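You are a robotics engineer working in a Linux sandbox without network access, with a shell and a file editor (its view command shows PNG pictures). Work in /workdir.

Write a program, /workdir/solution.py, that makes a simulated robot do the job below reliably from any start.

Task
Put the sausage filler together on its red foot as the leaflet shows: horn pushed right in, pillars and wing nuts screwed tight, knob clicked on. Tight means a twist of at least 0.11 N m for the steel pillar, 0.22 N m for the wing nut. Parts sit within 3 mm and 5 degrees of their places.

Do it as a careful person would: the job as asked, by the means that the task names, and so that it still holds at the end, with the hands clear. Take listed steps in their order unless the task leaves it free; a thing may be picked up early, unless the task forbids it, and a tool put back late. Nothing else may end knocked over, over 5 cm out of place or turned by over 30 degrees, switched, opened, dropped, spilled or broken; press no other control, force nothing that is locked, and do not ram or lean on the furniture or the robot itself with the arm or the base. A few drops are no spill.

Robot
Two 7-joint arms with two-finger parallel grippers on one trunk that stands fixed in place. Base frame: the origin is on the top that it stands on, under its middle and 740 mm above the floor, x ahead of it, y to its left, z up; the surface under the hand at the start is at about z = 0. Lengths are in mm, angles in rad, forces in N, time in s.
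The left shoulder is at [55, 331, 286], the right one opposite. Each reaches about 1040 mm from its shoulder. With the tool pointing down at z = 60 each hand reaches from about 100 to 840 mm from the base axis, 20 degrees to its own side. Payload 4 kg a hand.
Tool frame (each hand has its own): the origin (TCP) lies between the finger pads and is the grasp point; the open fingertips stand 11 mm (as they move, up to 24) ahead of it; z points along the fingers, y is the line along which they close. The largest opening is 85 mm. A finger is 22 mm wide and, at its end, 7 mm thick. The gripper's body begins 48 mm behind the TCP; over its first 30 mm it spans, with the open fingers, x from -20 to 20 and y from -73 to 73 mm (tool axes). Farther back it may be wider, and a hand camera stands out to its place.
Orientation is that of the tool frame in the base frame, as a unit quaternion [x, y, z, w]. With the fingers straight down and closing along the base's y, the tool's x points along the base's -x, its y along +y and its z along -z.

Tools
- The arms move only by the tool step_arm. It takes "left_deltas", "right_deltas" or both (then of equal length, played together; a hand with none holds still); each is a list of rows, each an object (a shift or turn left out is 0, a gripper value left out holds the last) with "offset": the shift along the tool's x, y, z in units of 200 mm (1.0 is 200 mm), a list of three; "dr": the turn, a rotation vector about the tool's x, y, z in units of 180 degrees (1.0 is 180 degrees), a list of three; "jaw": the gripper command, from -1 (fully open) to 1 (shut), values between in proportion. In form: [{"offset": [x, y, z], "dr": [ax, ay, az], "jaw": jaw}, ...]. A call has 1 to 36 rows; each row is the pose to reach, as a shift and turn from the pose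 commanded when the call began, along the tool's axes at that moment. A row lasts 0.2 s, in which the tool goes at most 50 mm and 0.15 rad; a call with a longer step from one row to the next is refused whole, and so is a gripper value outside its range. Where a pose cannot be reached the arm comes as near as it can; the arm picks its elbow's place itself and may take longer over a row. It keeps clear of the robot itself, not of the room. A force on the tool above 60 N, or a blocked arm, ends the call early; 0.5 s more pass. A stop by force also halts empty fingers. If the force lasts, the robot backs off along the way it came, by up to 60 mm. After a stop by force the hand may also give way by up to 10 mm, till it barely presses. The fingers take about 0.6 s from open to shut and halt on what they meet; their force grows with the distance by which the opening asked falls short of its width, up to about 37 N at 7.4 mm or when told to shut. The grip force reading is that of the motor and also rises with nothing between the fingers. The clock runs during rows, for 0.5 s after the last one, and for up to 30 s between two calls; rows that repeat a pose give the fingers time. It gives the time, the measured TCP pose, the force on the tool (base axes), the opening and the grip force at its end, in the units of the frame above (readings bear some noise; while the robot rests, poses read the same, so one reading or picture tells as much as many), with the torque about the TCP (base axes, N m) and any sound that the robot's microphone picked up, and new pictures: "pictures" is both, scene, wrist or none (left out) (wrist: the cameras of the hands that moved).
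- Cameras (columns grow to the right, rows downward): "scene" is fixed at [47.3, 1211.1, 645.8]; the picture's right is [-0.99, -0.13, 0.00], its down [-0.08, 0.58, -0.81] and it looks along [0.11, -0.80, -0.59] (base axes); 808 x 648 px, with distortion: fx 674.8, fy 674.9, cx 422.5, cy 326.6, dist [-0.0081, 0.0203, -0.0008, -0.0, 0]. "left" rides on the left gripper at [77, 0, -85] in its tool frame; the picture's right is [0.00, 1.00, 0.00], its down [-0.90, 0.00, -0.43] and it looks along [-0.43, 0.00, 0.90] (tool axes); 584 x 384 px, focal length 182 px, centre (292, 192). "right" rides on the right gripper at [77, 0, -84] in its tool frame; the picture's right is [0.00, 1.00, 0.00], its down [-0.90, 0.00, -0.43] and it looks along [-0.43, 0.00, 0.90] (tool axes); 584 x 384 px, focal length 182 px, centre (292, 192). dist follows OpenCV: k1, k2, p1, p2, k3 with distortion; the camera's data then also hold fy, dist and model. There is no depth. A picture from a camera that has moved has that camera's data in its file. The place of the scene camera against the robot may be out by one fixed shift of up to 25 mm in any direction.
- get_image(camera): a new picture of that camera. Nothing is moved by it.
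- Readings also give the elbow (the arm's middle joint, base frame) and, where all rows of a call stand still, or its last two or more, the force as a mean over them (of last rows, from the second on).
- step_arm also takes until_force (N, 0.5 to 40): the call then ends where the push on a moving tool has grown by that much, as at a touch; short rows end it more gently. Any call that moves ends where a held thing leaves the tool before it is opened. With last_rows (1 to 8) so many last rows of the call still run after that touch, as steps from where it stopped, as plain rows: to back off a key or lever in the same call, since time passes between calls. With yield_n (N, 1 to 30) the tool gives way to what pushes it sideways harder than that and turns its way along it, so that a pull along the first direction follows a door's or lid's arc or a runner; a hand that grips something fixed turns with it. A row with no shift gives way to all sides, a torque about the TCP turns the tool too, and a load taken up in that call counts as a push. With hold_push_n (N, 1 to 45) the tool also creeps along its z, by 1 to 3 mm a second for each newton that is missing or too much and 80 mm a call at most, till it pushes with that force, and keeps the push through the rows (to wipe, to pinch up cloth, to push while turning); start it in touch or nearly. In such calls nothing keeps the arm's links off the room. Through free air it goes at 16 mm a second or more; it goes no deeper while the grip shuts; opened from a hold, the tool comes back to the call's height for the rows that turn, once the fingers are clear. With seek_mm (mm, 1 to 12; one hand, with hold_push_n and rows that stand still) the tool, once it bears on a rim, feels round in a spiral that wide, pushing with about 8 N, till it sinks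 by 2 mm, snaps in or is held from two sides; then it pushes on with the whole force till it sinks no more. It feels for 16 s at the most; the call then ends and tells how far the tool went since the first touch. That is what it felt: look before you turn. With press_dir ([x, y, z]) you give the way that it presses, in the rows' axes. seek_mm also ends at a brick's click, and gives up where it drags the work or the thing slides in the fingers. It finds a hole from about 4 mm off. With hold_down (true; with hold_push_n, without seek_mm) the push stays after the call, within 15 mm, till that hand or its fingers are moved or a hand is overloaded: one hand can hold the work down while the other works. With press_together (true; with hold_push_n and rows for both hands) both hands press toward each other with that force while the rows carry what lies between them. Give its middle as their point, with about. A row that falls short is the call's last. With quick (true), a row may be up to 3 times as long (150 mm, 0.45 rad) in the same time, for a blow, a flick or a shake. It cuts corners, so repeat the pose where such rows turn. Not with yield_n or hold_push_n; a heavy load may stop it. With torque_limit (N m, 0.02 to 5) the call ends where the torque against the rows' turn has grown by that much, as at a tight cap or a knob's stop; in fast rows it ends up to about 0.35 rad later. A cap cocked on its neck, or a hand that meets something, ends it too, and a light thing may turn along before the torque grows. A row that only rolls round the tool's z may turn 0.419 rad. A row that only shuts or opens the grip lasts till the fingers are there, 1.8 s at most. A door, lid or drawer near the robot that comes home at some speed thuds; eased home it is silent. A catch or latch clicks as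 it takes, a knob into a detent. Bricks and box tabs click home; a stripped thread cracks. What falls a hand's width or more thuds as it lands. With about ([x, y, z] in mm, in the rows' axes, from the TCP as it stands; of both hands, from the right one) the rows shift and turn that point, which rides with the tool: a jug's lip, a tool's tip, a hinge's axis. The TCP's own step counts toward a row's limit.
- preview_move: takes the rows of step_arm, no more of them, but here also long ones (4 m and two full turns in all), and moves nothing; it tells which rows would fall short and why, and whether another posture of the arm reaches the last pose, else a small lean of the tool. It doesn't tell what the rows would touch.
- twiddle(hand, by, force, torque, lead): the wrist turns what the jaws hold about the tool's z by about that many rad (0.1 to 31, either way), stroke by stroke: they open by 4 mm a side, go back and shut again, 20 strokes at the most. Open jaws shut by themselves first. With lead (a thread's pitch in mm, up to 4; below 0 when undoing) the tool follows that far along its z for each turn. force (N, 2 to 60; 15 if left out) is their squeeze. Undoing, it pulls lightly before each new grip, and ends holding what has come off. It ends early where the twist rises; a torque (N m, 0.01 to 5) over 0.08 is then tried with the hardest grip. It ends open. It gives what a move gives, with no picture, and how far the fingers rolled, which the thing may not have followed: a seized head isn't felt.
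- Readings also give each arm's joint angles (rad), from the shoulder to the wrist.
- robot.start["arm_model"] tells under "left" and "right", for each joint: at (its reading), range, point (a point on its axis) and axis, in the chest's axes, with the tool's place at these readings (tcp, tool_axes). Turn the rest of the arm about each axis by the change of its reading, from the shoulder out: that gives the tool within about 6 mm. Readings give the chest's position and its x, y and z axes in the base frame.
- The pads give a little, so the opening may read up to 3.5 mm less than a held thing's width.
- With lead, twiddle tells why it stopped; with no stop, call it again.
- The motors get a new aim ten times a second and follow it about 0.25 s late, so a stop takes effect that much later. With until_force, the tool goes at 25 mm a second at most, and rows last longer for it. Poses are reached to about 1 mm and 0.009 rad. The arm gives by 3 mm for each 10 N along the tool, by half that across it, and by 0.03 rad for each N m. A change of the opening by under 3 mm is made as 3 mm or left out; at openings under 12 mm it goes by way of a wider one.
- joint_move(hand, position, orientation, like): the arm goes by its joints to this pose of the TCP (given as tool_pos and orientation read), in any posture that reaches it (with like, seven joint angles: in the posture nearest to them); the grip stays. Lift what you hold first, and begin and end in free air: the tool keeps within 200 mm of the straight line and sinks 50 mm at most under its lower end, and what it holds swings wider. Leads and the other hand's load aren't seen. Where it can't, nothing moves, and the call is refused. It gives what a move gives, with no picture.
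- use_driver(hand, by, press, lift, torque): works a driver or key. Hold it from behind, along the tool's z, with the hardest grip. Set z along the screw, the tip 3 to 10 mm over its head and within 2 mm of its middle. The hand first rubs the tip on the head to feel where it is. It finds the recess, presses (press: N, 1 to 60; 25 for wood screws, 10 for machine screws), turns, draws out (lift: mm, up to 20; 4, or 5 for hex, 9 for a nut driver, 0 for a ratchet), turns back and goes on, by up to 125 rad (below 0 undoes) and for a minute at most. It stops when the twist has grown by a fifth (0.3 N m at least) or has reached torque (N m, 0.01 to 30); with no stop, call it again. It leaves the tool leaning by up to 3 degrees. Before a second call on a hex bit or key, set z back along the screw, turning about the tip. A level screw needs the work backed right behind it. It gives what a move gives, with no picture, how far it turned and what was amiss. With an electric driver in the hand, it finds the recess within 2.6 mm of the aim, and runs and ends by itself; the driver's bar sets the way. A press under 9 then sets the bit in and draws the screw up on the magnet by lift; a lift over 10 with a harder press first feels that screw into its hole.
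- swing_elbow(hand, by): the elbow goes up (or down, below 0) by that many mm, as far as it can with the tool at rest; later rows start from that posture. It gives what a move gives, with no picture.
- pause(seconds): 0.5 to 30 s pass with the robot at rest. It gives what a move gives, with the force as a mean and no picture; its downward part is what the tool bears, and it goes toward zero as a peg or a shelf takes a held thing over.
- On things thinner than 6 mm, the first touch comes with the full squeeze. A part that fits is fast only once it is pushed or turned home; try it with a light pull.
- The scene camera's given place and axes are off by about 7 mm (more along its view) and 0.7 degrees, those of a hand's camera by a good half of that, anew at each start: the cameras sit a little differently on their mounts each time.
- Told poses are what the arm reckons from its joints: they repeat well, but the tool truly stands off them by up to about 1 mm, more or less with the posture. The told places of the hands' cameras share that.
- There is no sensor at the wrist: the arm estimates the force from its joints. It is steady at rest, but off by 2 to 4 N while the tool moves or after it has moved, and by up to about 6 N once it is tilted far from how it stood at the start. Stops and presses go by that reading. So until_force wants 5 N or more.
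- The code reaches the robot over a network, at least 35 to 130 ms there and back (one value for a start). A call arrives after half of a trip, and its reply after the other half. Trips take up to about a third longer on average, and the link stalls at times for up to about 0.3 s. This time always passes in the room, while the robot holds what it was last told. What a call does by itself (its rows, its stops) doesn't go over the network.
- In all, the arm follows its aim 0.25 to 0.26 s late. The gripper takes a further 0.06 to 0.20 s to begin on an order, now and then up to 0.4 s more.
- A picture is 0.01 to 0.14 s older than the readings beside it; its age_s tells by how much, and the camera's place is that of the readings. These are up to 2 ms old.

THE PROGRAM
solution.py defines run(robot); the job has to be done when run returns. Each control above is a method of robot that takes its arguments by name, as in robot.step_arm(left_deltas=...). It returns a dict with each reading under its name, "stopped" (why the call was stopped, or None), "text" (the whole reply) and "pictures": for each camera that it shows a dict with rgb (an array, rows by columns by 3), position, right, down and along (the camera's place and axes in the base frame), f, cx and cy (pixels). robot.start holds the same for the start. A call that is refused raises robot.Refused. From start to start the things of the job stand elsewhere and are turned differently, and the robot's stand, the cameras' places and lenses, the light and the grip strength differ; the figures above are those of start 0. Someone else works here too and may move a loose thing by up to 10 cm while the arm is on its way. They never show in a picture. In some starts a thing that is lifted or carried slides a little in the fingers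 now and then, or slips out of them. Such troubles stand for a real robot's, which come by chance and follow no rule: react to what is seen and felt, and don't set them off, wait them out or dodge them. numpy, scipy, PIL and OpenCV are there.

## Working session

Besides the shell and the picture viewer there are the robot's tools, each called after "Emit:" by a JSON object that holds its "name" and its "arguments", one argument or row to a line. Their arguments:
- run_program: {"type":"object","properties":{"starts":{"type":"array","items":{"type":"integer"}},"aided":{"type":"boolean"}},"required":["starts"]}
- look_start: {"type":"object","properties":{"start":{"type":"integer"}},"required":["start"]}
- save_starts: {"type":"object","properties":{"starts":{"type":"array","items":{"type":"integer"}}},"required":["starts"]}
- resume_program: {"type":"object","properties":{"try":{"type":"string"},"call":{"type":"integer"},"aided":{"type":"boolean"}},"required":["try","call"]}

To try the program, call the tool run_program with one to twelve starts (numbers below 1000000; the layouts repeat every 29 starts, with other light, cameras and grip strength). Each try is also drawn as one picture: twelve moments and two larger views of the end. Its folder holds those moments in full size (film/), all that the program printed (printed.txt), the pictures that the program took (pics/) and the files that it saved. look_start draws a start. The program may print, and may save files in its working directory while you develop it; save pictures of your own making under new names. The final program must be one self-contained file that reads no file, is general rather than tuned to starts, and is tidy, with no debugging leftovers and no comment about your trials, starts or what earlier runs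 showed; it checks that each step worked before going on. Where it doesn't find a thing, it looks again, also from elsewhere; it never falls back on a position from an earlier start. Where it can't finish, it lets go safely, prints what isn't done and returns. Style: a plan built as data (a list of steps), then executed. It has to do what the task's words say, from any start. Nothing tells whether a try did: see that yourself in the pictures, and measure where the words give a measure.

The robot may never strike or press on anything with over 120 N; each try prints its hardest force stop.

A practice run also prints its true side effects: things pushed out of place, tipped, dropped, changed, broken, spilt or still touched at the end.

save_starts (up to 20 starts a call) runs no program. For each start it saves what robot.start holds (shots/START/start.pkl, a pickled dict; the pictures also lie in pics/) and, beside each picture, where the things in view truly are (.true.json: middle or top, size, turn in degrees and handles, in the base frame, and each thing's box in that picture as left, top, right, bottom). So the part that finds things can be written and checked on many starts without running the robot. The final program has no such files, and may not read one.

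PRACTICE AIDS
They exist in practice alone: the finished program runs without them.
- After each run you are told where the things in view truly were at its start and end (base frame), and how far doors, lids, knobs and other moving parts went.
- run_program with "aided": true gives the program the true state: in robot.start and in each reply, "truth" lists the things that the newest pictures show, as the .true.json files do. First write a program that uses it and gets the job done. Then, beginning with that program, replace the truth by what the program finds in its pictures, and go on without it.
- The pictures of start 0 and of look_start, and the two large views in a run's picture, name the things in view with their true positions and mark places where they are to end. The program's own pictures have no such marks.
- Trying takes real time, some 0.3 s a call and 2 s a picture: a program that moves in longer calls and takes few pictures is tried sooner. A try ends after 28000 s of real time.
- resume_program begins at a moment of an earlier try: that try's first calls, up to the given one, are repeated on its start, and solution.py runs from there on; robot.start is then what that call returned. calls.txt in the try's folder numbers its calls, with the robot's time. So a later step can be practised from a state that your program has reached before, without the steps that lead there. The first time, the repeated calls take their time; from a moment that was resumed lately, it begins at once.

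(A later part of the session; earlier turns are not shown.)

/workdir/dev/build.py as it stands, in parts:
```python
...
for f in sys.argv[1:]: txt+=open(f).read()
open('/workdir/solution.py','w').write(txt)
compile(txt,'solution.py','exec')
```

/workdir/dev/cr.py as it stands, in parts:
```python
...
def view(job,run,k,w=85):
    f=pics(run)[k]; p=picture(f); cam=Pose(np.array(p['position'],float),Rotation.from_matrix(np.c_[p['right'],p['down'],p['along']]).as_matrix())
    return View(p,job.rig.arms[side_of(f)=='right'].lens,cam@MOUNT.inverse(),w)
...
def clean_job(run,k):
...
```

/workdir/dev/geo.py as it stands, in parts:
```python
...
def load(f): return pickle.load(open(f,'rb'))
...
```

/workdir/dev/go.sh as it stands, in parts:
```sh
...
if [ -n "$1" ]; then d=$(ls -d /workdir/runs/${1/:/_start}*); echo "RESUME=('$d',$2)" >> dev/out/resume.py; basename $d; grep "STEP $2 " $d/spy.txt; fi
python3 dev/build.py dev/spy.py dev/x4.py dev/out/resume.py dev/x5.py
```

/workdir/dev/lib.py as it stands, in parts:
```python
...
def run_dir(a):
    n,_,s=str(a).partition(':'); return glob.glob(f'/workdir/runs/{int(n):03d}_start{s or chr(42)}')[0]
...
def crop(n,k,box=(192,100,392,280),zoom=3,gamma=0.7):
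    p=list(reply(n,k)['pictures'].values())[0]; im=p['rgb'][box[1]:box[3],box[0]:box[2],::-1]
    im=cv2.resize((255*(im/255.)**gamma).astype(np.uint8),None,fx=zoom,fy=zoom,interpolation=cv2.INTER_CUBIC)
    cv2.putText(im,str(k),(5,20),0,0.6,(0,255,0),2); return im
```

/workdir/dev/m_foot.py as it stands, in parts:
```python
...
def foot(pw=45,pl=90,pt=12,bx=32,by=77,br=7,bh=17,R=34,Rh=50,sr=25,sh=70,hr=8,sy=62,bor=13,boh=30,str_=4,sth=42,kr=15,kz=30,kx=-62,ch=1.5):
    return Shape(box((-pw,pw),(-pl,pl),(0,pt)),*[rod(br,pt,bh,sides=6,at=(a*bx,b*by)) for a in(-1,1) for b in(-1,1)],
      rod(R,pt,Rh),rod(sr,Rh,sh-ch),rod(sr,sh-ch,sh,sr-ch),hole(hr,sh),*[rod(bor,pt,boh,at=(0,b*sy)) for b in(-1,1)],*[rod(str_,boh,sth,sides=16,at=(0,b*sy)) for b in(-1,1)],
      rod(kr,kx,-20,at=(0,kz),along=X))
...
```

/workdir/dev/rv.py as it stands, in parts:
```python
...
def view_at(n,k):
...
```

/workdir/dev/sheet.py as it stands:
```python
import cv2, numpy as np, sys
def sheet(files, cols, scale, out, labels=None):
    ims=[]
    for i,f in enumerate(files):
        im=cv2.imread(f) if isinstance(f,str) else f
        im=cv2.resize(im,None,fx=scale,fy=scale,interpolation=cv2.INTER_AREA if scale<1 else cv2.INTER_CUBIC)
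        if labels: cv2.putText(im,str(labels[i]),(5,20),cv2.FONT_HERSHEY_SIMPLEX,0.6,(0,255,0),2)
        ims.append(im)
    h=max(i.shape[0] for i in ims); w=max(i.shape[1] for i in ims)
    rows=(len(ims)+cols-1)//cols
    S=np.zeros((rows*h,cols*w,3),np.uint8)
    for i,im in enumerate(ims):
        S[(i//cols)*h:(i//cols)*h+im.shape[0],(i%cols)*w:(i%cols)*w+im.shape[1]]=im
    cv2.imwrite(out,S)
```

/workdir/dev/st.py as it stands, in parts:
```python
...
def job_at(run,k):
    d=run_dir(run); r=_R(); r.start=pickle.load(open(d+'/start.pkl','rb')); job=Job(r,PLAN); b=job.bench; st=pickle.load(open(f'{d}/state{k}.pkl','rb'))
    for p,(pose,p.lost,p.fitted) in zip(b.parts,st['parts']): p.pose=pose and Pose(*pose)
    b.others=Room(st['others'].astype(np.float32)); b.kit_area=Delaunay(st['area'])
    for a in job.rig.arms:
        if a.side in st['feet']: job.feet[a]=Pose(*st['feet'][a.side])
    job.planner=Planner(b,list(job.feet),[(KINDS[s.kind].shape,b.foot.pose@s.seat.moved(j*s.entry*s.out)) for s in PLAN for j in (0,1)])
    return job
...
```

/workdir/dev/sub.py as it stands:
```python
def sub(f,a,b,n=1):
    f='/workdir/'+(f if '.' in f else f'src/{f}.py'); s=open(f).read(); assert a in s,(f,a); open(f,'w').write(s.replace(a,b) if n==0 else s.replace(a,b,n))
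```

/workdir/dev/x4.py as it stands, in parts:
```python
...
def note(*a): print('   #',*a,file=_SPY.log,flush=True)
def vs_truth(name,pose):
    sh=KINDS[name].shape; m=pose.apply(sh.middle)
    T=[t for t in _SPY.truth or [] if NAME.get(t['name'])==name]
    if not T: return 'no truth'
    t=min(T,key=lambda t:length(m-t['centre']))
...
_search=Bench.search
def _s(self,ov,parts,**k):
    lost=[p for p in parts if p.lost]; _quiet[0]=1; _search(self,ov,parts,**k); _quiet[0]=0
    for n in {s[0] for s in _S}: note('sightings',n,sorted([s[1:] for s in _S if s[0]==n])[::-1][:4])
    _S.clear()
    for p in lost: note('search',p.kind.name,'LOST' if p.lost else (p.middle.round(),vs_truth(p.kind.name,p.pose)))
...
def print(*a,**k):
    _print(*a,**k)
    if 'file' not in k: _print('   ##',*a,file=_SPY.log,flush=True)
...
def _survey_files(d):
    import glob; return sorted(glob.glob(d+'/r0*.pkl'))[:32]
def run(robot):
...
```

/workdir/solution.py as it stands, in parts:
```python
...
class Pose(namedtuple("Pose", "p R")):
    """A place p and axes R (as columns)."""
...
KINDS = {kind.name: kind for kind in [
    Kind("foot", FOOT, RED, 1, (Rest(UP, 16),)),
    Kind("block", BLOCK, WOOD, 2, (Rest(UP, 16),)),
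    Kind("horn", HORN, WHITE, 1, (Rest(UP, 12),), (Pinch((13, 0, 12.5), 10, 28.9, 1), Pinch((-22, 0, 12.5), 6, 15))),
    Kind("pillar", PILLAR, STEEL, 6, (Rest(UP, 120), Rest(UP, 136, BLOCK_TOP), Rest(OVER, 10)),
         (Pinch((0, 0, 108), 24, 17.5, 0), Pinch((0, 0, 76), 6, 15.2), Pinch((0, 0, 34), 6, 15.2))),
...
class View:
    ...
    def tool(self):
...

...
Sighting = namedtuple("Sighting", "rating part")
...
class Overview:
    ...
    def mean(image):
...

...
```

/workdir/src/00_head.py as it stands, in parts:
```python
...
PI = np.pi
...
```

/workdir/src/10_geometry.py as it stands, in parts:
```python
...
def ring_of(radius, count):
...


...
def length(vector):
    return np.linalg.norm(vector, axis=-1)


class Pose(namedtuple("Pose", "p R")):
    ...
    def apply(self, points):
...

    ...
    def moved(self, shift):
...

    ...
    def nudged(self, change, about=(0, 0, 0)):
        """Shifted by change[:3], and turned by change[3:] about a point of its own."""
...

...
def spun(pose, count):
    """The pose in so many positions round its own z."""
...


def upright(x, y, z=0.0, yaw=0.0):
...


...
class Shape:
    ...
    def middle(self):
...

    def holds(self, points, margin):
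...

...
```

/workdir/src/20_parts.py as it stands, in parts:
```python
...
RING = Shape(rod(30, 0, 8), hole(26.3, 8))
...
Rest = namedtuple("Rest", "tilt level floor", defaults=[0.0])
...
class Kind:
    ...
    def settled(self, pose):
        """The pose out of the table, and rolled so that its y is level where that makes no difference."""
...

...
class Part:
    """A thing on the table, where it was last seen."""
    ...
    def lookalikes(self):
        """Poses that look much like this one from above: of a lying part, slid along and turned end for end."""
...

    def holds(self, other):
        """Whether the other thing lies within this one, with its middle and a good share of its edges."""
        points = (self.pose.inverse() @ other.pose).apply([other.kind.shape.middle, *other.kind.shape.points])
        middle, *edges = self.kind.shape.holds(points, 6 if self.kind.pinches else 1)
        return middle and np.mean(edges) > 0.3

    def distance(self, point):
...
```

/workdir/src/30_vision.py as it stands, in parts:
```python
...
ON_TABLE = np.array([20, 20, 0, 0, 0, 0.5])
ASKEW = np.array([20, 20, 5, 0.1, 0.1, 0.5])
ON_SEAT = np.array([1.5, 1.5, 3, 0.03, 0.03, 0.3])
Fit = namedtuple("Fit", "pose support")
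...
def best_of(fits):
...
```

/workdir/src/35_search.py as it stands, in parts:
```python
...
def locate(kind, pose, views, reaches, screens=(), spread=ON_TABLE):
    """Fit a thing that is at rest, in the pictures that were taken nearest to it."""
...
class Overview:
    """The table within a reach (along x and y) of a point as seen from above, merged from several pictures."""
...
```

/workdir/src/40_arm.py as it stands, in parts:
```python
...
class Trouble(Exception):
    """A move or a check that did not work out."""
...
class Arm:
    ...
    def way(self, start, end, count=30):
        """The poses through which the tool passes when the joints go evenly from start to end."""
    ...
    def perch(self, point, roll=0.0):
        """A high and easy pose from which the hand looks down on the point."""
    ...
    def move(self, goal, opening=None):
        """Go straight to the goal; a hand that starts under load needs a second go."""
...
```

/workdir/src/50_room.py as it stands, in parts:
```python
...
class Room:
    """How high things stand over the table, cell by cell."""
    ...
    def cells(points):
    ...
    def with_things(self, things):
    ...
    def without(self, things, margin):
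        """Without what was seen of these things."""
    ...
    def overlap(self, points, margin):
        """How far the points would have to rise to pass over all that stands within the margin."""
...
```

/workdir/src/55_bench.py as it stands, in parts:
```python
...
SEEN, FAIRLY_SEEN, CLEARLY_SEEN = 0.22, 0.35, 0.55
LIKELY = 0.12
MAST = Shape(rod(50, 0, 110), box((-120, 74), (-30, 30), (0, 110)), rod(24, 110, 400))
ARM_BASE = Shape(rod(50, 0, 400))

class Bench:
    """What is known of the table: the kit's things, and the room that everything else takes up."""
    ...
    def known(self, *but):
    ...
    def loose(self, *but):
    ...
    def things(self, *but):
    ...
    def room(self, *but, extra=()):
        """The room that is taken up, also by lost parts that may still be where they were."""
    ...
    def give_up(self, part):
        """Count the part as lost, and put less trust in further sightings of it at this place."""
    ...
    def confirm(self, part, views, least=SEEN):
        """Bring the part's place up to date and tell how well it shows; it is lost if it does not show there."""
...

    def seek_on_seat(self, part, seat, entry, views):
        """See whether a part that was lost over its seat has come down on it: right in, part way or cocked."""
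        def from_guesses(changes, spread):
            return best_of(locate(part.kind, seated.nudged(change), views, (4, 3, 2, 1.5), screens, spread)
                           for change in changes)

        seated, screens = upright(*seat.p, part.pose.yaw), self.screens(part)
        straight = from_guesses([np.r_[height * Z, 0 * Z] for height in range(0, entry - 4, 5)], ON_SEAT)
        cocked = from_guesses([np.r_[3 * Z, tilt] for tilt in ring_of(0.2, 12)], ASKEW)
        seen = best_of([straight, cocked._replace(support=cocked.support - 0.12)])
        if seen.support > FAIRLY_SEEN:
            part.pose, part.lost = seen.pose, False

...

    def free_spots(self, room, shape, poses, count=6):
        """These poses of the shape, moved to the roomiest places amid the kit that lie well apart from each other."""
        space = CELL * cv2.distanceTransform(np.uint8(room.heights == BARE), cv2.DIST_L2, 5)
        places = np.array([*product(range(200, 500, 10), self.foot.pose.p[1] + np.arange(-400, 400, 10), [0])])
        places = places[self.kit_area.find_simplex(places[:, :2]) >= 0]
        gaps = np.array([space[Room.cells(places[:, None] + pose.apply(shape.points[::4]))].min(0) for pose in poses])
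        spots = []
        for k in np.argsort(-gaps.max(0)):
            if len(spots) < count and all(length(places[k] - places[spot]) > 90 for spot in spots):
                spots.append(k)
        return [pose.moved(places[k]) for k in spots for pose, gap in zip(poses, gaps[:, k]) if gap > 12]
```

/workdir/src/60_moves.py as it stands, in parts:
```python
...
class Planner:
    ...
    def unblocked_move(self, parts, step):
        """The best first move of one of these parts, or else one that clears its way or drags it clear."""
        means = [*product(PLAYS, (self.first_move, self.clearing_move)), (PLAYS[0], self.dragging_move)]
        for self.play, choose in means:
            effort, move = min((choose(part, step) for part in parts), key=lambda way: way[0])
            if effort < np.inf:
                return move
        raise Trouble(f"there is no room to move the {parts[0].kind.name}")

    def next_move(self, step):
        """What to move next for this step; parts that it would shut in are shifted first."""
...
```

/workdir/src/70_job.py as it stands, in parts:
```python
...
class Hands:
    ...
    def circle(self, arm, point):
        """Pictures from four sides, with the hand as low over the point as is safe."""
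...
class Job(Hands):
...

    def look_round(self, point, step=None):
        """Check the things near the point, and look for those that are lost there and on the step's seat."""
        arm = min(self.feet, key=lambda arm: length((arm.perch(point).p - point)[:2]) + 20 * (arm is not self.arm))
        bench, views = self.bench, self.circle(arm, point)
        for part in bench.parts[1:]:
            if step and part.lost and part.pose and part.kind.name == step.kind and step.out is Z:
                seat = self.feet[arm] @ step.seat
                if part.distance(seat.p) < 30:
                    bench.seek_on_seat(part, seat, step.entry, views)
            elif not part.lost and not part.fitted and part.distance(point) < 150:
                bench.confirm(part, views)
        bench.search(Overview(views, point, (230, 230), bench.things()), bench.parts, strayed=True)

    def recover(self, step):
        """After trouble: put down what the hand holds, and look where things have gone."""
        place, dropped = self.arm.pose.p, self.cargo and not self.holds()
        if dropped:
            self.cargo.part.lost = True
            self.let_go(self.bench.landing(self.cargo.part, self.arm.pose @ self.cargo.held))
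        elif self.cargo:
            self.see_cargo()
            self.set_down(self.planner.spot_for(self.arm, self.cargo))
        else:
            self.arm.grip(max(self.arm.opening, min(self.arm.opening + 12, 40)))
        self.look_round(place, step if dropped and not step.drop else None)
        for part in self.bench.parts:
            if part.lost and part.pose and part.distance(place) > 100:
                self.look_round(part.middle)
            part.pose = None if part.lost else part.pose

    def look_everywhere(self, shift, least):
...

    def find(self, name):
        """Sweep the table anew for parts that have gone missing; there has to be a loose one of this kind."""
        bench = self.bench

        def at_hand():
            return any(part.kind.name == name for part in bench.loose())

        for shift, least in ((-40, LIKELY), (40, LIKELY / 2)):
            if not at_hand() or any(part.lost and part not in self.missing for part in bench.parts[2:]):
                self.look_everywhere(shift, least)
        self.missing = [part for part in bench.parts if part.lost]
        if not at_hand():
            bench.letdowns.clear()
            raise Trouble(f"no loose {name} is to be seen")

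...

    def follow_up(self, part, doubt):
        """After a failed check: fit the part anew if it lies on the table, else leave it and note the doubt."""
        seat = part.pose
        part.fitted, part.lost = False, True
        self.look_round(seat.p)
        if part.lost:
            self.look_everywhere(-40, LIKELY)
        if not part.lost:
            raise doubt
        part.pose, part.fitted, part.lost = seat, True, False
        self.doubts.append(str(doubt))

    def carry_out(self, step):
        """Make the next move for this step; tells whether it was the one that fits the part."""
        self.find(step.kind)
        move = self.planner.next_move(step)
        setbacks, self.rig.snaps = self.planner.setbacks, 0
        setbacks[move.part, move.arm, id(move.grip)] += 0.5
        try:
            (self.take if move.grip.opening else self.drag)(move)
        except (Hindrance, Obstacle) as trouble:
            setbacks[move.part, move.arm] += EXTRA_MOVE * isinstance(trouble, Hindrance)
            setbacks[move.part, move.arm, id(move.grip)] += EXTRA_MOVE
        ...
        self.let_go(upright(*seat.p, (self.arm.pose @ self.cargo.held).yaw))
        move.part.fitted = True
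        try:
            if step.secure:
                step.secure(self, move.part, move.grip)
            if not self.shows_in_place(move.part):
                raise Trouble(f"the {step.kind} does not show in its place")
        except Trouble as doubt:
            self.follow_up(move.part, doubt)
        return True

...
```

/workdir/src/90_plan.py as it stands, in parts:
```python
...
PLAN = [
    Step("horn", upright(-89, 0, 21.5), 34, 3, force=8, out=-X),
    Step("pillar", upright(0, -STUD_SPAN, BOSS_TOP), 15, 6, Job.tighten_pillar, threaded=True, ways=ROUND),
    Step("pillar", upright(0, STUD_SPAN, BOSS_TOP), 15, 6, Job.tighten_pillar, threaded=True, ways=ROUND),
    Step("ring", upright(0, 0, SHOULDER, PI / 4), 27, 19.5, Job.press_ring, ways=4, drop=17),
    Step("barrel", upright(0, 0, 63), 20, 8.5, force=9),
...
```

View /workdir/dev/out/a.png

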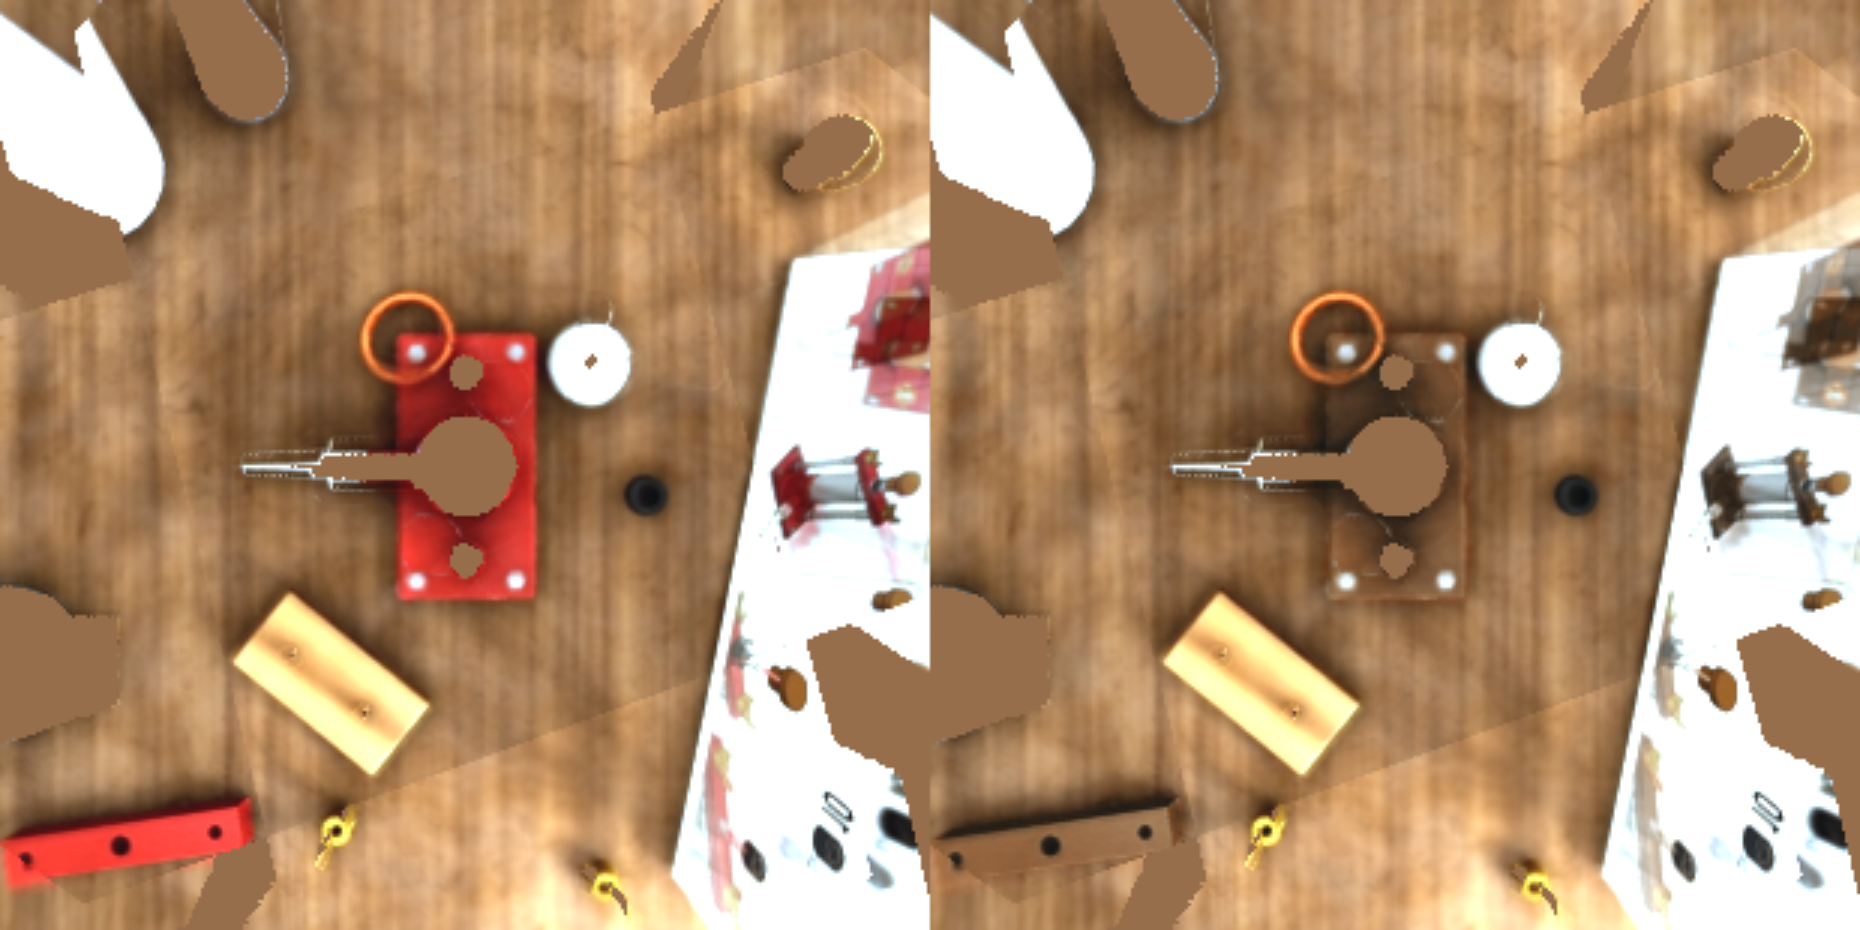

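```bash
cd /workdir && cat > dev/p.py <<'E'
from sub import sub
s=open('/workdir/src/55_bench.py').read()
a=s.index('    def seek_on_seat'); b=s.index('    def free_spots')
new='''    def letdowns_at(self, found):
        return sum(other.kind is found.kind and other.distance(found.middle) < 20
                   and abs(other.pose.R[2] @ found.pose.R[2]) > 0.9 for other in self.letdowns)

    def seek_on_seat(self, part, seat, way_out, views):
        """See whether a lost part has come down on its seat: right in, part way, or cocked somewhere on its way."""
        def from_guesses(tilts, spread, doubt):
            fits = [locate(kind, seat.nudged(np.r_[share * way_out, tilt]) @ upright(0, 0, 0, yaw), views,
                           (6, 4, 2.5, 1.5), screens, spread) for share, tilt, yaw in product(shares, tilts, yaws)]
            return [Fit(pose, support - doubt - 0.05 * self.letdowns_at(Part(kind, pose))) for pose, support in fits]

        kind, screens = part.kind, self.screens(Part(part.kind, seat))
        shares = np.arange(0, 1, 5 / length(way_out))
        yaws = np.arange(0, 2 * PI / kind.symmetry, 0.5)
        seen = best_of(from_guesses([0 * Z], ON_SEAT, 0))
        if seen.support < CLEARLY_SEEN:
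            seen = best_of([seen, *from_guesses(ring_of(0.2, 8) + ring_of(0.5, 12), ASKEW, 0.12)])
        if seen.support > FAIRLY_SEEN:
            part.pose, part.lost = seen.pose, False

    def is_borne(self, part):
        """Whether the table or some known thing reaches up to about the height of the part's underside."""
        points = part.pose.apply(part.kind.shape.points)
        below = self.room().grown(4)[Room.cells(points)]
        return np.abs(np.maximum(below, 0) - points[:, 2].min()).min() < 9

    def examine(self, sighting, views, strayed, least):
        """Rate a sighting by its edges too.

        A part that has strayed may rest askew on other things, and edges that were there at first are not its own.
        """
        likeness, part = sighting
        kind, screens = part.kind, self.screens(part)
        if self.others.overlap(part.middle[None], 0) > part.middle[2] + 25:
            return Sighting(0, part)
        laid, old = locate(kind, part.pose, views, (3, 2, 1.5), screens), 0
        if strayed and not any(first.kind is kind and first.distance(part.middle) < 25 for first in self.first_places):
            old = locate(kind, laid.pose, self.survey, (2, 1.5)).support
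        if strayed and likeness * (CLEARLY_SEEN - old) > least:
            points = laid.pose.apply(kind.shape.points)
            propped = Room().with_things(screens).overlap(points - points[:, 2].min() * Z, 2) > 2
            fits = [locate(kind, pose.moved(lift * Z), views, (4, 3, 2, 1.5), screens, ASKEW if propped else ON_TABLE)
                    for pose in part.lookalikes() for lift in (0, 10)[:1 + propped]]
            laid = best_of([laid._replace(support=laid.support + 0.03), *fits])
        found, support = Part(kind, kind.settled(laid.pose)), laid.support - old
        return Sighting((0.9 if support > CLEARLY_SEEN else 0.7) ** self.letdowns_at(found) * likeness * support, found)

    def search(self, overview, parts, strayed=False, least=LIKELY, floors=(0,)):
        """Give each lost part the best sighting of its kind that no other thing accounts for."""
        sightings = []
        for kind, floor in product({part.kind: None for part in parts if part.lost}, floors):
            rests = [Rest(rest.tilt, rest.level + floor, rest.floor + floor) for rest in kind.rests
                     if strayed or not rest.tilt.any()]
            sightings += [self.examine(sighting, overview.views, strayed, least) for sighting in
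                          overview.sightings(kind, rests) if not floor or self.is_borne(sighting.part)]
        for rating, found in sorted(sightings, key=lambda sighting: -sighting.rating):
            seeker = next((part for part in parts if part.lost and part.kind is found.kind), None)
            if seeker and rating > least and not any(other.holds(found) or found.holds(other) for other in self.known()):
                seeker.pose, seeker.lost = found.pose, False
                if self.others.overlap(found.middle[None], 0) > 0:
                    self.others = self.others.without([found.thing], 20)

'''
open('/workdir/src/55_bench.py','w').write(s[:a]+new+s[b:])
E
python3 dev/p.py && cat > dev/t.py <<'E'
from cr import *
def ledge(job,part,views,tag):
    b=job.bench; part.lost=True; part.pose=None; S=[]; ex=b.examine
    def e(sg,*a):
        r=ex(sg,*a); f=r.part; S.append((round(float(r.rating),2),round(float(sg.rating),2),*f.middle.round().astype(int).tolist(),round(np.degrees(np.arccos(f.pose.R[2,2]))),[o.kind.name for o in b.known() if o.holds(f) or f.holds(o)])); return r
    b.examine=e; t=time.time()
    b.search(Overview(views,b.foot.pose.p,(90,120),b.things()),[part],True,floors=range(24,205,12)); del b.examine
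    print(tag,part.kind.name,'ledge',len(S),round(time.time()-t),'s',sorted(S)[::-1][:5],'LOST' if part.lost else part.middle)
def seat(job,k,part,views,tag):
    b=job.bench; st=PLAN[k]; part.lost=True; part.pose=None; t=time.time()
    b.seek_on_seat(part,b.foot.pose@st.seat,st.entry*b.foot.pose.R@st.out,views)
    print(tag,part.kind.name,'seat',round(time.time()-t),'s','LOST' if part.lost else (part.middle,round(np.degrees(np.arccos(part.pose.R[2,2]))),support(part.kind.shape,part.pose,views,b.screens(part))))
if sys.argv[1]=='0':
  run='73:318'
  for k in (9,10):
    job=clean_job(run,9); views=[view(job,run,j) for j in (709,711,713,715)]; part=job.bench.parts[2+k]
    seat(job,k,part,views,run); ledge(job,part,views,run)
  job=clean_job(run,9); b=job.bench; part=b.parts[10]; part.fitted=False; seat(job,8,part,views,run); ledge(job,part,views,run)
  job=clean_job(run,9); b=job.bench; part=b.parts[8]; part.fitted=False; seat(job,6,part,views,run); ledge(job,part,views,run)
else:
  run='73:321'
  for k in (3,4,5,6,7,9,10):
    job=clean_job(run,3); views=[view(job,run,j) for j in (265,267,269,271)]; part=job.bench.parts[2+k]
    seat(job,k,part,views,run); ledge(job,part,views,run)
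E
export OMP_NUM_THREADS=1 OPENBLAS_NUM_THREADS=1; (timeout 560 python3 -u dev/t.py 0 > dev/out/t0.txt 2>&1 & timeout 560 python3 -u dev/t.py 1 > dev/out/t1.txt 2>&1; wait); cat dev/out/t0.txt dev/out/t1.txt
```

```text
73:318 buffer seat 9 s (array([312.41, -28.75, 207.82]), 33, np.float64(0.7793755165524235))
73:318 buffer ledge 47 25 s [(0.16, 0.41, 327, -48, 83, 94, ['barrel', 'piston']), (0.14, 0.4, 313, 14, 76, 92, []), (0.13, 0.39, 311, -71, 75, 92, []), (0.1, 0.4, 262, -49, 88, 101, []), (0.09, 0.38, 312, 1, 74, 91, ['barrel', 'piston'])] [313.31  14.11  75.82]
73:318 knob seat 6 s LOST
73:318 knob ledge 41 17 s [(0.11, 0.32, 319, -35, 76, 180, ['ring', 'barrel', 'piston']), (0.1, 0.3, 319, -37, 76, 0, ['barrel', 'piston']), (0.09, 0.32, 300, -23, 76, 180, ['ring', 'barrel', 'piston']), (0.07, 0.33, 301, -40, 67, 67, ['foot', 'ring', 'barrel']), (0.06, 0.55, 231, -30, 73, 177, [])] LOST
73:318 nut seat 1 s (array([309.74,  31.87, 178.97]), 1, np.float64(0.6793923201079206))
/workdir/dev/t.py:5: RuntimeWarning: invalid value encountered in arccos
  r=ex(sg,*a); f=r.part; S.append((round(float(r.rating),2),round(float(sg.rating),2),*f.middle.round().astype(int).tolist(),round(np.degrees(np.arccos(f.pose.R[2,2]))),[o.kind.name for o in b.known() if o.holds(f) or f.holds(o)])); return r
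Traceback (most recent call last):
  File "/workdir/dev/t.py", line 18, in <module>
    job=clean_job(run,9); b=job.bench; part=b.parts[10]; part.fitted=False; seat(job,8,part,views,run); ledge(job,part,views,run)
                                                                                                        ~~~~~^^^^^^^^^^^^^^^^^^^^
  File "/workdir/dev/t.py", line 7, in ledge
    b.search(Overview(views,b.foot.pose.p,(90,120),b.things()),[part],True,floors=range(24,205,12)); del b.examine
    ~~~~~~~~^^^^^^^^^^^^^^^^^^^^^^^^^^^^^^^^^^^^^^^^^^^^^^^^^^^^^^^^^^^^^^^^^^^^^^^^^^^^^^^^^^^^^^^
  File "<string>", line 1019, in search
  File "/workdir/dev/t.py", line 5, in e
    r=ex(sg,*a); f=r.part; S.append((round(float(r.rating),2),round(float(sg.rating),2),*f.middle.round().astype(int).tolist(),round(np.degrees(np.arccos(f.pose.R[2,2]))),[o.kind.name for o in b.known() if o.holds(f) or f.holds(o)])); return r
                                                                                                                               ~~~~~^^^^^^^^^^^^^^^^^^^^^^^^^^^^^^^^^^^^^^
ValueError: cannot convert float NaN to integer
73:321 ring seat 6 s (array([ 310.48, -130.04,   68.75]), 1, np.float64(0.4344438937127164))
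73:321 ring ledge 19 2 s [(0.24, 0.36, 271, -215, 12, 15, []), (0.04, 0.23, 274, -210, 40, 0, []), (0.02, 0.17, 278, -210, 52, 0, []), (0.01, 0.14, 268, -49, 40, 0, []), (0.01, 0.13, 315, -129, 52, 0, ['foot'])] [ 271.38 -214.59   11.63]
73:321 barrel seat 5 s LOST
73:321 barrel ledge 83 42 s [(0.04, 0.52, 314, -108, 58, 93, ['foot']), (0.03, 0.52, 306, -151, 57, 89, ['foot']), (0.03, 0.5, 308, -118, 89, 90, ['pillar']), (0.03, 0.49, 311, -130, 99, 92, []), (0.03, 0.49, 307, -156, 90, 91, ['pillar'])] LOST
73:321 piston seat 23 s (array([ 310.6 , -130.74,  125.42]), 1, np.float64(0.4016055940815082))
73:321 piston ledge 59 72 s [(0.05, 0.45, 250, -130, 59, 101, []), (0.05, 0.33, 401, -219, 196, 100, []), (0.05, 0.32, 384, -216, 173, 99, []), (0.04, 0.82, 311, -129, 125, 1, []), (0.04, 0.45, 245, -128, 90, 97, [])] LOST
73:321 crossbar seat 123 s LOST
/workdir/dev/t.py:5: RuntimeWarning: invalid value encountered in arccos
  r=ex(sg,*a); f=r.part; S.append((round(float(r.rating),2),round(float(sg.rating),2),*f.middle.round().astype(int).tolist(),round(np.degrees(np.arccos(f.pose.R[2,2]))),[o.kind.name for o in b.known() if o.holds(f) or f.holds(o)])); return r
Traceback (most recent call last):
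  File "/workdir/dev/t.py", line 24, in <module>
    seat(job,k,part,views,run); ledge(job,part,views,run)
                                ~~~~~^^^^^^^^^^^^^^^^^^^^
  File "/workdir/dev/t.py", line 7, in ledge
    b.search(Overview(views,b.foot.pose.p,(90,120),b.things()),[part],True,floors=range(24,205,12)); del b.examine
    ~~~~~~~~^^^^^^^^^^^^^^^^^^^^^^^^^^^^^^^^^^^^^^^^^^^^^^^^^^^^^^^^^^^^^^^^^^^^^^^^^^^^^^^^^^^^^^^
  File "<string>", line 1019, in search
  File "/workdir/dev/t.py", line 5, in e
    r=ex(sg,*a); f=r.part; S.append((round(float(r.rating),2),round(float(sg.rating),2),*f.middle.round().astype(int).tolist(),round(np.degrees(np.arccos(f.pose.R[2,2]))),[o.kind.name for o in b.known() if o.holds(f) or f.holds(o)])); return r
                                                                                                                               ~~~~~^^^^^^^^^^^^^^^^^^^^^^^^^^^^^^^^^^^^^^
ValueError: cannot convert float NaN to integer
```

```bash
cd /workdir && cat > dev/p.py <<'E'
from sub import sub
sub('20_parts','6 if self.kind.pinches else 1)','6 if self.kind.pinches else 0)')
sub('55_bench','''LIKELY = 0.12
''','''LIKELY = 0.12
LEDGES = range(24, 205, 12)
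''')
sub('55_bench','''    def seek_on_seat(self, part, seat, way_out, views):
        """See whether a lost part has come down on its seat: right in, part way, or cocked somewhere on its way."""
        def from_guesses(tilts, spread, doubt):
            fits = [locate(kind, seat.nudged(np.r_[share * way_out, tilt]) @ upright(0, 0, 0, yaw), views,
                           (6, 4, 2.5, 1.5), screens, spread) for share, tilt, yaw in product(shares, tilts, yaws)]
            return [Fit(pose, support - doubt - 0.05 * self.letdowns_at(Part(kind, pose))) for pose, support in fits]

        kind, screens = part.kind, self.screens(Part(part.kind, seat))
        shares = np.arange(0, 1, 5 / length(way_out))
        yaws = np.arange(0, 2 * PI / kind.symmetry, 0.5)
        seen = best_of(from_guesses([0 * Z], ON_SEAT, 0))
        if seen.support < CLEARLY_SEEN:
            seen = best_of([seen, *from_guesses(ring_of(0.2, 8) + ring_of(0.5, 12), ASKEW, 0.12)])
''','''    def seek_on_seat(self, part, poses, views):
        """See whether a lost part has come to rest at one of these poses on the way to its seat, straight or cocked."""
        def from_guesses(tilts, spread, doubt):
            for pose, tilt in product(poses, tilts):
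                laid = locate(part.kind, pose.nudged(np.r_[0 * Z, tilt]), views, (6, 4, 2.5, 1.5), screens, spread)
                yield Fit(laid.pose, laid.support - doubt - 0.05 * self.letdowns_at(Part(part.kind, laid.pose)))

        screens = self.screens(Part(part.kind, poses[0]))
        seen = best_of(from_guesses([0 * Z], ON_SEAT, 0))
        if seen.support < CLEARLY_SEEN:
            seen = best_of([seen, *from_guesses(ring_of(0.2, 8) + ring_of(0.5, 12), ASKEW, 0.12)])
''')
sub('55_bench','''            if seeker and rating > least and not any(other.holds(found) or found.holds(other) for other in self.known()):
''','''            if seeker and rating > least and not any(
                    other.holds(found) or found.holds(other) for other in self.known()):
''')
sub('60_moves','''                return move
        raise Trouble(f"there is no room to move the {parts[0].kind.name}")''','''                return move
        for part in parts:
            self.bench.give_up(part)
        raise Trouble(f"there is no room to move the {parts[0].kind.name}")''')
s=open('/workdir/src/70_job.py').read()
a=s.index('    def look_round'); b=s.index('    def recover')
s=s[:a]+'''    def look_round(self, point, step=None, least=LIKELY):
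        """Check the things near the point, and look for those that are lost; for a step's part also on the filler."""
        arm = min(self.feet, key=lambda arm: length((arm.perch(point).p - point)[:2]) + 20 * (arm is not self.arm))
        bench, views = self.bench, self.circle(arm, point)
        for part in bench.known(bench.foot):
            if not part.fitted and part.distance(point) < 150:
                bench.confirm(part, views)
        table = Overview(views, point, (230, 230), bench.things())
        if step and bench.foot.distance(point) < 130:
            bench.search(table, bench.parts, strayed=True, least=2 * least)
            self.seek_on_filler(step, views, 1.6 * least)
        bench.search(table, bench.parts, strayed=True, least=least)

    def seek_on_filler(self, step, views, least):
        """Look for the step's part along the way to its seat, and then on all that stands out from the filler."""
        bench, foot = self.bench, self.feet[self.arm]
        part = next((part for part in bench.parts if part.lost and part.kind.name == step.kind), None)
        if part and not step.drop:
            bench.seek_on_seat(part, [foot @ seat.moved(gap * step.out) for gap in range(0, step.entry, 5)
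                                      for seat in spun(step.seat, 7 if step.threaded else 1)], views)
        if part and part.lost:
            bench.search(Overview(views, foot.p, (90, 120), bench.things()), [part], True, least, LEDGES)

'''+s[b:]
a=s.index('    def follow_up'); b=s.index('    def carry_out')
s=s[:a]+'''    def follow_up(self, step, part, doubt):
        """After a failed check: note the doubt if the part is on its seat after all; else it has to be fitted anew."""
        seat, place = part.pose, part.middle
        part.fitted, part.lost = False, True
        self.look_round(place, step)
        if part.lost or length(part.middle - place) > step.proud + 1:
            raise doubt
        part.pose, part.fitted = seat, True
        self.doubts.append(str(doubt))

'''+s[b:]
open('/workdir/src/70_job.py','w').write(s)
sub('70_job','self.follow_up(move.part, doubt)','self.follow_up(step, move.part, doubt)')
sub('70_job','self.look_round(place, step if dropped and not step.drop else None)','self.look_round(place, step if dropped else None)')
sub('70_job','''    def find(self, name):
        """Sweep the table anew for parts that have gone missing; there has to be a loose one of this kind."""''','''    def find(self, step):
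        """Sweep the table anew for parts that have gone missing; there has to be a loose one for this step."""''')
sub('70_job','part.kind.name == name for part in bench.loose()','part.kind.name == step.kind for part in bench.loose()')
sub('70_job','''                self.look_everywhere(shift, least)
''','''                self.look_everywhere(shift, least)
            if not at_hand():
                self.look_round(bench.foot.pose.p, step, least)
''')
sub('70_job','f"no loose {name} is to be seen"','f"no loose {step.kind} is to be seen"')
sub('70_job','self.find(step.kind)','self.find(step)')
sub('dev/x5.py','self.find(step.kind)','self.find(step)')
sub('dev/x4.py','''def _s(self,ov,parts,**k):
    lost=[p for p in parts if p.lost]; _quiet[0]=1; _search(self,ov,parts,**k); _quiet[0]=0''','''_seek=Bench.seek_on_seat
def _sk(self,part,poses,views):
    _quiet[0]=1; _seek(self,part,poses,views); _quiet[0]=0
    note('seek_on_seat',part.kind.name,'LOST' if part.lost else (part.middle.round(),round(support(part.kind.shape,part.pose,views,self.screens(part)),2),vs_truth(part.kind.name,part.pose)))
Bench.seek_on_seat=_sk
def _s(self,ov,parts,*a,**k):
    lost=[p for p in parts if p.lost]; _quiet[0]=1; _search(self,ov,parts,*a,**k); _quiet[0]=0''')
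E
python3 dev/p.py; grep -n "circle\|follow\|look_round\|Perhaps\|## " runs/053_start95/spy.txt runs/053_start96/spy.txt runs/046_start61/spy.txt runs/046_start62/spy.txt | grep -A3 -B3 "look_round" | cut -c1-120 | head -60; for r in 053_start95 053_start96 046_start61 046_start62; do awk '/STEP 3 /{f=1} /STEP 4 /{f=0} f&&/get_image/{printf "%s ",$1} f&&/> circle/{printf "| "}' runs/$r/spy.txt; echo; done
```

```text
runs/053_start95/spy.txt:222:   ## horn: done
runs/053_start95/spy.txt:311:   ## pillar: done
runs/053_start95/spy.txt:364:   ## pillar: done
runs/053_start95/spy.txt:470:   # > look_round 
runs/053_start95/spy.txt:471:   # > circle 
runs/053_start95/spy.txt:489:   ## ring: done
runs/053_start95/spy.txt:535:   ## barrel: done
--
runs/053_start96/spy.txt:73:   # > circle 
runs/053_start96/spy.txt:84:   # > circle 
runs/053_start96/spy.txt:136:   ## horn: the crossbar is not where it was
runs/053_start96/spy.txt:139:   # > look_round 
runs/053_start96/spy.txt:140:   # > circle 
runs/053_start96/spy.txt:203:   ## horn: done
runs/053_start96/spy.txt:269:   ## pillar: done
runs/053_start96/spy.txt:343:   ## pillar: done
runs/053_start96/spy.txt:428:   # > look_round 
runs/053_start96/spy.txt:429:   # > circle 
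runs/053_start96/spy.txt:445:   ## ring: done
runs/053_start96/spy.txt:501:   ## barrel: done
runs/053_start96/spy.txt:549:   ## piston: done
runs/053_start96/spy.txt:617:   ## crossbar: done
runs/053_start96/spy.txt:639:   ## nut: the part slipped out of the fingers
runs/053_start96/spy.txt:643:   # > look_round 
runs/053_start96/spy.txt:644:   # > circle 
runs/053_start96/spy.txt:827:   ## nut: done
runs/053_start96/spy.txt:996:   ## nut: done
--
runs/046_start61/spy.txt:182:   ## horn: done
runs/046_start61/spy.txt:235:   ## pillar: done
runs/046_start61/spy.txt:258:   ## pillar: the part slipped out of the fingers
runs/046_start61/spy.txt:262:   # > look_round 
runs/046_start61/spy.txt:263:   # > circle 
runs/046_start61/spy.txt:301:   ## pillar: joint_move was refused: it found no way there; nothing moved
runs/046_start61/spy.txt:324:   # > look_round 
runs/046_start61/spy.txt:325:   # > circle 
runs/046_start61/spy.txt:359:   ## pillar: joint_move was refused: it found no way there; nothing moved
runs/046_start61/spy.txt:383:   # > look_round 
runs/046_start61/spy.txt:384:   # > circle 
runs/046_start61/spy.txt:448:   ## pillar: done
runs/046_start61/spy.txt:545:   # > look_round 
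runs/046_start61/spy.txt:546:   # > circle 
runs/046_start61/spy.txt:562:   ## ring: done
runs/046_start61/spy.txt:611:   ## barrel: done
--
runs/046_start62/spy.txt:212:   ## horn: done
runs/046_start62/spy.txt:281:   ## pillar: done
runs/046_start62/spy.txt:344:   ## pillar: done
runs/046_start62/spy.txt:442:   # > look_round 
runs/046_start62/spy.txt:443:   # > circle 
runs/046_start62/spy.txt:457:   ## ring: done
runs/046_start62/spy.txt:500:   ## barrel: done
236 240 249 255 259 269 | 301 304 307 310 
230 234 243 | 286 288 290 292 
258 262 269 275 279 287 | 317 319 321 323 
217 221 229 235 239 247 | 277 279 281 283 
```

```bash
cd /workdir && cat > dev/lr.py <<'E'
"""replay all look_rounds of harness runs with the step's part lost; lr.py half near|far [run prefix]"""
from lib import *
import re,time,rv
from st import job_at
half,near=int(sys.argv[1]),sys.argv[2]=='near'; pre=sys.argv[3:] or ['04[4-9]','05','06']
cases=[]
for d in sorted(sum((glob.glob(f'/workdir/runs/{p}*') for p in pre),[])):
    if not os.path.exists(d+'/spy.txt'): continue
    L=open(d+'/spy.txt').read().split('\n'); k=None; seen=set()
    for i,l in enumerate(L):
        m=re.search(r'STEP (\d+)',l)
        if m: k=int(m.group(1))
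        if '> look_round' in l and k is not None:
            ims=[int(x.split()[0]) for x in L[i:i+22] if ' get_image ' in x][:4]
            if len(ims)==4: cases.append((os.path.basename(d).replace('_start',':'),k,ims))
last={}
for n,(run,k,ims) in enumerate(cases):
    if sum(map(ord,run))%2!=half: continue
    try: job=job_at(run,k); V=[rv.view_at(run,j) for j in ims]
    except Exception as e: continue
    b=job.bench; views=[v for v,_ in V]; T={(t['name'],tuple(np.round(t['centre'],-1))):t for _,tt in V for t in tt or []}.values()
    point=np.mean([v.tool.p for v in views],0); step=PLAN[k]
    if (b.foot.distance(point)<130)!=near: continue
    st=pickle.load(open(f'{run_dir(run)}/state{k}.pkl','rb'))
    if 'first' not in st: continue
    b.first_places=[Part(KINDS[n],Pose(*p)) for n,p in st['first']]
    d0=run_dir(run)
    src=re.search(r"RESUME=\('([^']+)'",open(d0+'/solution.py').read()); d0=src.group(1) if src else d0
    r0=os.path.basename(d0).replace('_start',':')
    try: b.survey=[rv.view_at(r0,int(os.path.basename(f)[1:5]))[0] for f in sorted(glob.glob(d0+'/r0*.pkl'))[:32]]
    except Exception: continue
    ts=[t for t in T if rv.NAME.get(t['name'])==step.kind]
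    ts=[t for t in ts if not any(p.fitted and p.kind.name==step.kind and p.distance(np.array(t['centre']))<5 for p in b.parts)]
    for p in b.loose():
        mine=[t for t in T if rv.NAME.get(t['name'])==p.kind.name]
        if mine and min(length(p.middle-t['centre']) for t in mine)>8 and p.kind.name!=step.kind: p.lost=True; p.pose=None
    own=[p for p in b.loose() if p.kind.name==step.kind]
    if not own or not ts: continue
    part=max(own,key=lambda p:min(length(p.middle-t['centre']) for t in ts))
    tr=max(ts,key=lambda t:min(length(p.middle-t['centre']) for p in own))
    if length(part.middle-tr['centre'])<5: continue
    key=(run,k); c=np.array(tr['centre'])
    if key in last and length(last[key]-c)<3: continue
    last[key]=c
    part.lost=True; part.pose=None
    job.arm=next((a for a in job.feet),None)
    job.circle=lambda arm,pt:views
    t=time.time(); job.look_round(point,step)
    print(run,k,step.kind,ims[0],'truth',c,tr.get('tilt'),'rel',(c-b.foot.pose.p).round(),'d',round(length((c-point)[:2])),'->','LOST' if part.lost else (round(float(length(part.middle-c)),1),round(float(np.degrees(np.arccos(np.clip(part.pose.R[2,2],-1,1)))))),round(time.time()-t),'s',flush=True)
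E
export OMP_NUM_THREADS=1 OPENBLAS_NUM_THREADS=1; (timeout 570 python3 -u dev/lr.py 0 near > dev/out/t0.txt 2>&1 & timeout 570 python3 -u dev/lr.py 1 near > dev/out/t1.txt 2>&1; wait); cat dev/out/t0.txt dev/out/t1.txt
```

```text
046:62 3 ring 277 truth [310. 370.  68.] 13 rel [ 0.  0. 68.] d 17 -> LOST 3 s
046:88 9 buffer 745 truth [289. -49.   7.] 0 rel [ 91. -91.   7.] d 96 -> (0.1, 0) 2 s
049:70 1 pillar 168 truth [310.   8. 106.] 0 rel [ -1. -62. 106.] d 45 -> (0.5, 0) 16 s
049:70 1 pillar 244 truth [361. -33.   9.] 90 rel [  50. -103.    9.] d 60 -> (1.0, 90) 16 s
049:70 3 ring 455 truth [487. 134.  20.] 35 rel [176.  64.  20.] d 159 -> LOST 20 s
052:131 6 crossbar 358 truth [ 115. -102.    7.] 0 rel [-195.   78.    7.] d 153 -> (0.6, 0) 2 s
052:94 7 nut 339 truth [413. -25.  11.] 0 rel [102.  55.  11.] d 40 -> (1.0, 0) 3 s
052:94 9 buffer 611 truth [416. -98.   7.] 0 rel [105. -18.   7.] d 1 -> (1.3, 0) 2 s
053:95 3 ring 301 truth [311. 370.  70.] 14 rel [ 0. -0. 70.] d 16 -> LOST 3 s
065:115 0 horn 382 truth [226. -56.  15.] 86 rel [-85. -27.  15.] d 35 -> (1.7, 4) 30 s
065:115 2 pillar 541 truth [198.  94.  15.] 85 rel [-113.  123.   15.] d 132 -> (5.1, 90) 7 s
065:115 3 ring 771 truth [309. -30.  59.] 0 rel [-2. -1. 59.] d 1 -> LOST 2 s
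068:150 2 pillar 787 truth [ 108. -269.    9.] 91 rel [-202.  -39.    9.] d 195 -> (2.8, 90) 7 s
046:61 2 pillar 164 truth [445. 470.  14.] 86 rel [134. 100.  14.] d 139 -> (4.8, 90) 15 s
046:61 2 pillar 221 truth [399. 340.  72.] 0 rel [ 88. -30.  72.] d 86 -> (0.5, 0) 6 s
046:61 3 ring 317 truth [311. 370.  70.] 13 rel [ 0. -0. 70.] d 16 -> LOST 2 s
049:66 1 pillar 180 truth [341. 419.  84.] 0 rel [31. 49. 84.] d 19 -> (0.9, 0) 10 s
049:66 4 barrel 343 truth [459. 274.  29.] 90 rel [149. -96.  29.] d 142 -> (0.9, 90) 5 s
049:66 5 piston 426 truth [-237.  520. -723.] 100 rel [-547.  150. -723.] d 594 -> LOST 63 s
049:66 6 crossbar 915 truth [135. 404.  14.] 90 rel [-175.   34.   14.] d 177 -> (7.0, 0) 47 s
049:66 6 crossbar 993 truth [132. 403.  14.] 90 rel [-178.   33.   14.] d 177 -> (7.1, 0) 44 s
049:66 6 crossbar 1014 truth [129. 402.  14.] 90 rel [-181.   32.   14.] d 182 -> (7.4, 0) 14 s
049:66 8 nut 1091 truth [204. 511.   8.] 90 rel [-106.  141.    8.] d 123 -> (1.4, 90) 64 s
```

```bash
cd /workdir && cat > dev/t.py <<'E'
from lib import *
import rv
from st import job_at
ims=[]
for run,ks in (('46:62',(277,279,281,283)),('53:95',(301,304,307,310)),('46:61',(317,319,321,323)),('65:115',None),('49:70',None),('53:96',(286,288,290,292))):
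    d=run_dir(run); F=sorted(int(os.path.basename(f)[1:5]) for f in glob.glob(d+'/r0*.pkl'))
    if ks is None: k0={'65:115':771,'49:70':455}[run]; ks=[k for k in F if k>=k0][:4]
    job=job_at(run,3); b=job.bench; views=[rv.view_at(run,j)[0] for j in ks]; part=b.parts[5]; part.lost=True; part.pose=None
    b.survey=[rv.view_at(run,k)[0] for k in F[:32]]
    S=[]; ex=b.examine
    def e(sg,*a):
        r=ex(sg,*a); f=r.part; S.append((round(float(r.rating),2),round(float(sg.rating),2),*f.middle.round().astype(int).tolist(),round(np.degrees(np.arccos(min(1,f.pose.R[2,2])))),[o.kind.name for o in b.known() if o.holds(f) or f.holds(o)])); return r
    b.examine=e
    if run=='49:70': b.search(Overview(views,b.foot.pose.p,(230,230),b.things()),[part],True,0.05)
    else: b.search(Overview(views,b.foot.pose.p,(90,120),b.things()),[part],True,0.05,LEDGES)
    print(run,sorted(S)[::-1][:4])
    part.lost=True; b.seek_on_seat(part,[b.foot.pose@PLAN[3].seat.moved(g*Z) for g in range(0,27,5)],views)
    print('   seat',part.lost or (part.middle,support(RING,part.pose,views,b.screens(part))))
    ims.append(crop(run,ks[0],(142,60,442,300),2)); 
    if run=='49:70': ims+= [crop(run,k,(142,0,442,240),2) for k in ks[1:]]
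cv2.imwrite('/workdir/dev/out/a.png',np.vstack([np.hstack(ims[i:i+3]) for i in (0,3,6)]))
E
python3 dev/t.py
```

```text
46:62 [(0.2, 0.53, 310, 370, 68, 12, []), (0.11, 0.38, 310, 370, 69, 5, []), (0.11, 0.36, 310, 370, 68, 12, []), (0.0, 0.16, 312, 475, 168, 6, [])]
   seat (array([310.06, 369.84,  68.32]), np.float64(0.6123081949282212))
53:95 [(0.15, 0.5, 311, 370, 70, 8, []), (0.11, 0.41, 311, 370, 72, 4, []), (0.11, 0.36, 311, 370, 71, 13, []), (0.01, 0.15, 358, 312, 28, 0, [])]
   seat (array([311.07, 369.93,  71.1 ]), np.float64(0.567039979237703))
46:61 [(0.11, 0.38, 311, 369, 66, 2, []), (0.11, 0.35, 311, 370, 70, 4, []), (0.05, 0.32, 311, 369, 64, 0, []), (0.01, 0.15, 265, 448, 40, 0, [])]
   seat (array([310.61, 370.11,  70.22]), np.float64(0.6303884635363431))
65:115 [(0.09, 0.34, 309, -30, 52, 0, ['foot']), (0.01, 0.2, 311, -30, 64, 0, []), (-0.0, 0.19, 313, -30, 76, 0, []), (-0.0, 0.16, 318, 55, 194, 1, [])]
   seat (array([310.43, -29.7 ,  67.68]), np.float64(0.5609713908530564))
49:70 [(0.12, 0.36, 490, 135, 4, 0, []), (0.01, 0.18, 226, 24, 4, 0, []), (0.01, 0.17, 468, 87, 4, 0, []), (0.0, 0.22, 216, 251, 4, 0, [])]
   seat (array([310.75,  70.19,  68.68]), np.float64(0.4536662899653017))
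53:96 [(0.15, 0.49, 312, 170, 69, 14, []), (0.12, 0.4, 312, 170, 70, 12, []), (0.1, 0.36, 312, 170, 70, 14, []), (0.01, 0.14, 357, 133, 76, 0, [])]
   seat (array([311.43, 170.28,  69.6 ]), np.float64(0.6331463423205337))
```

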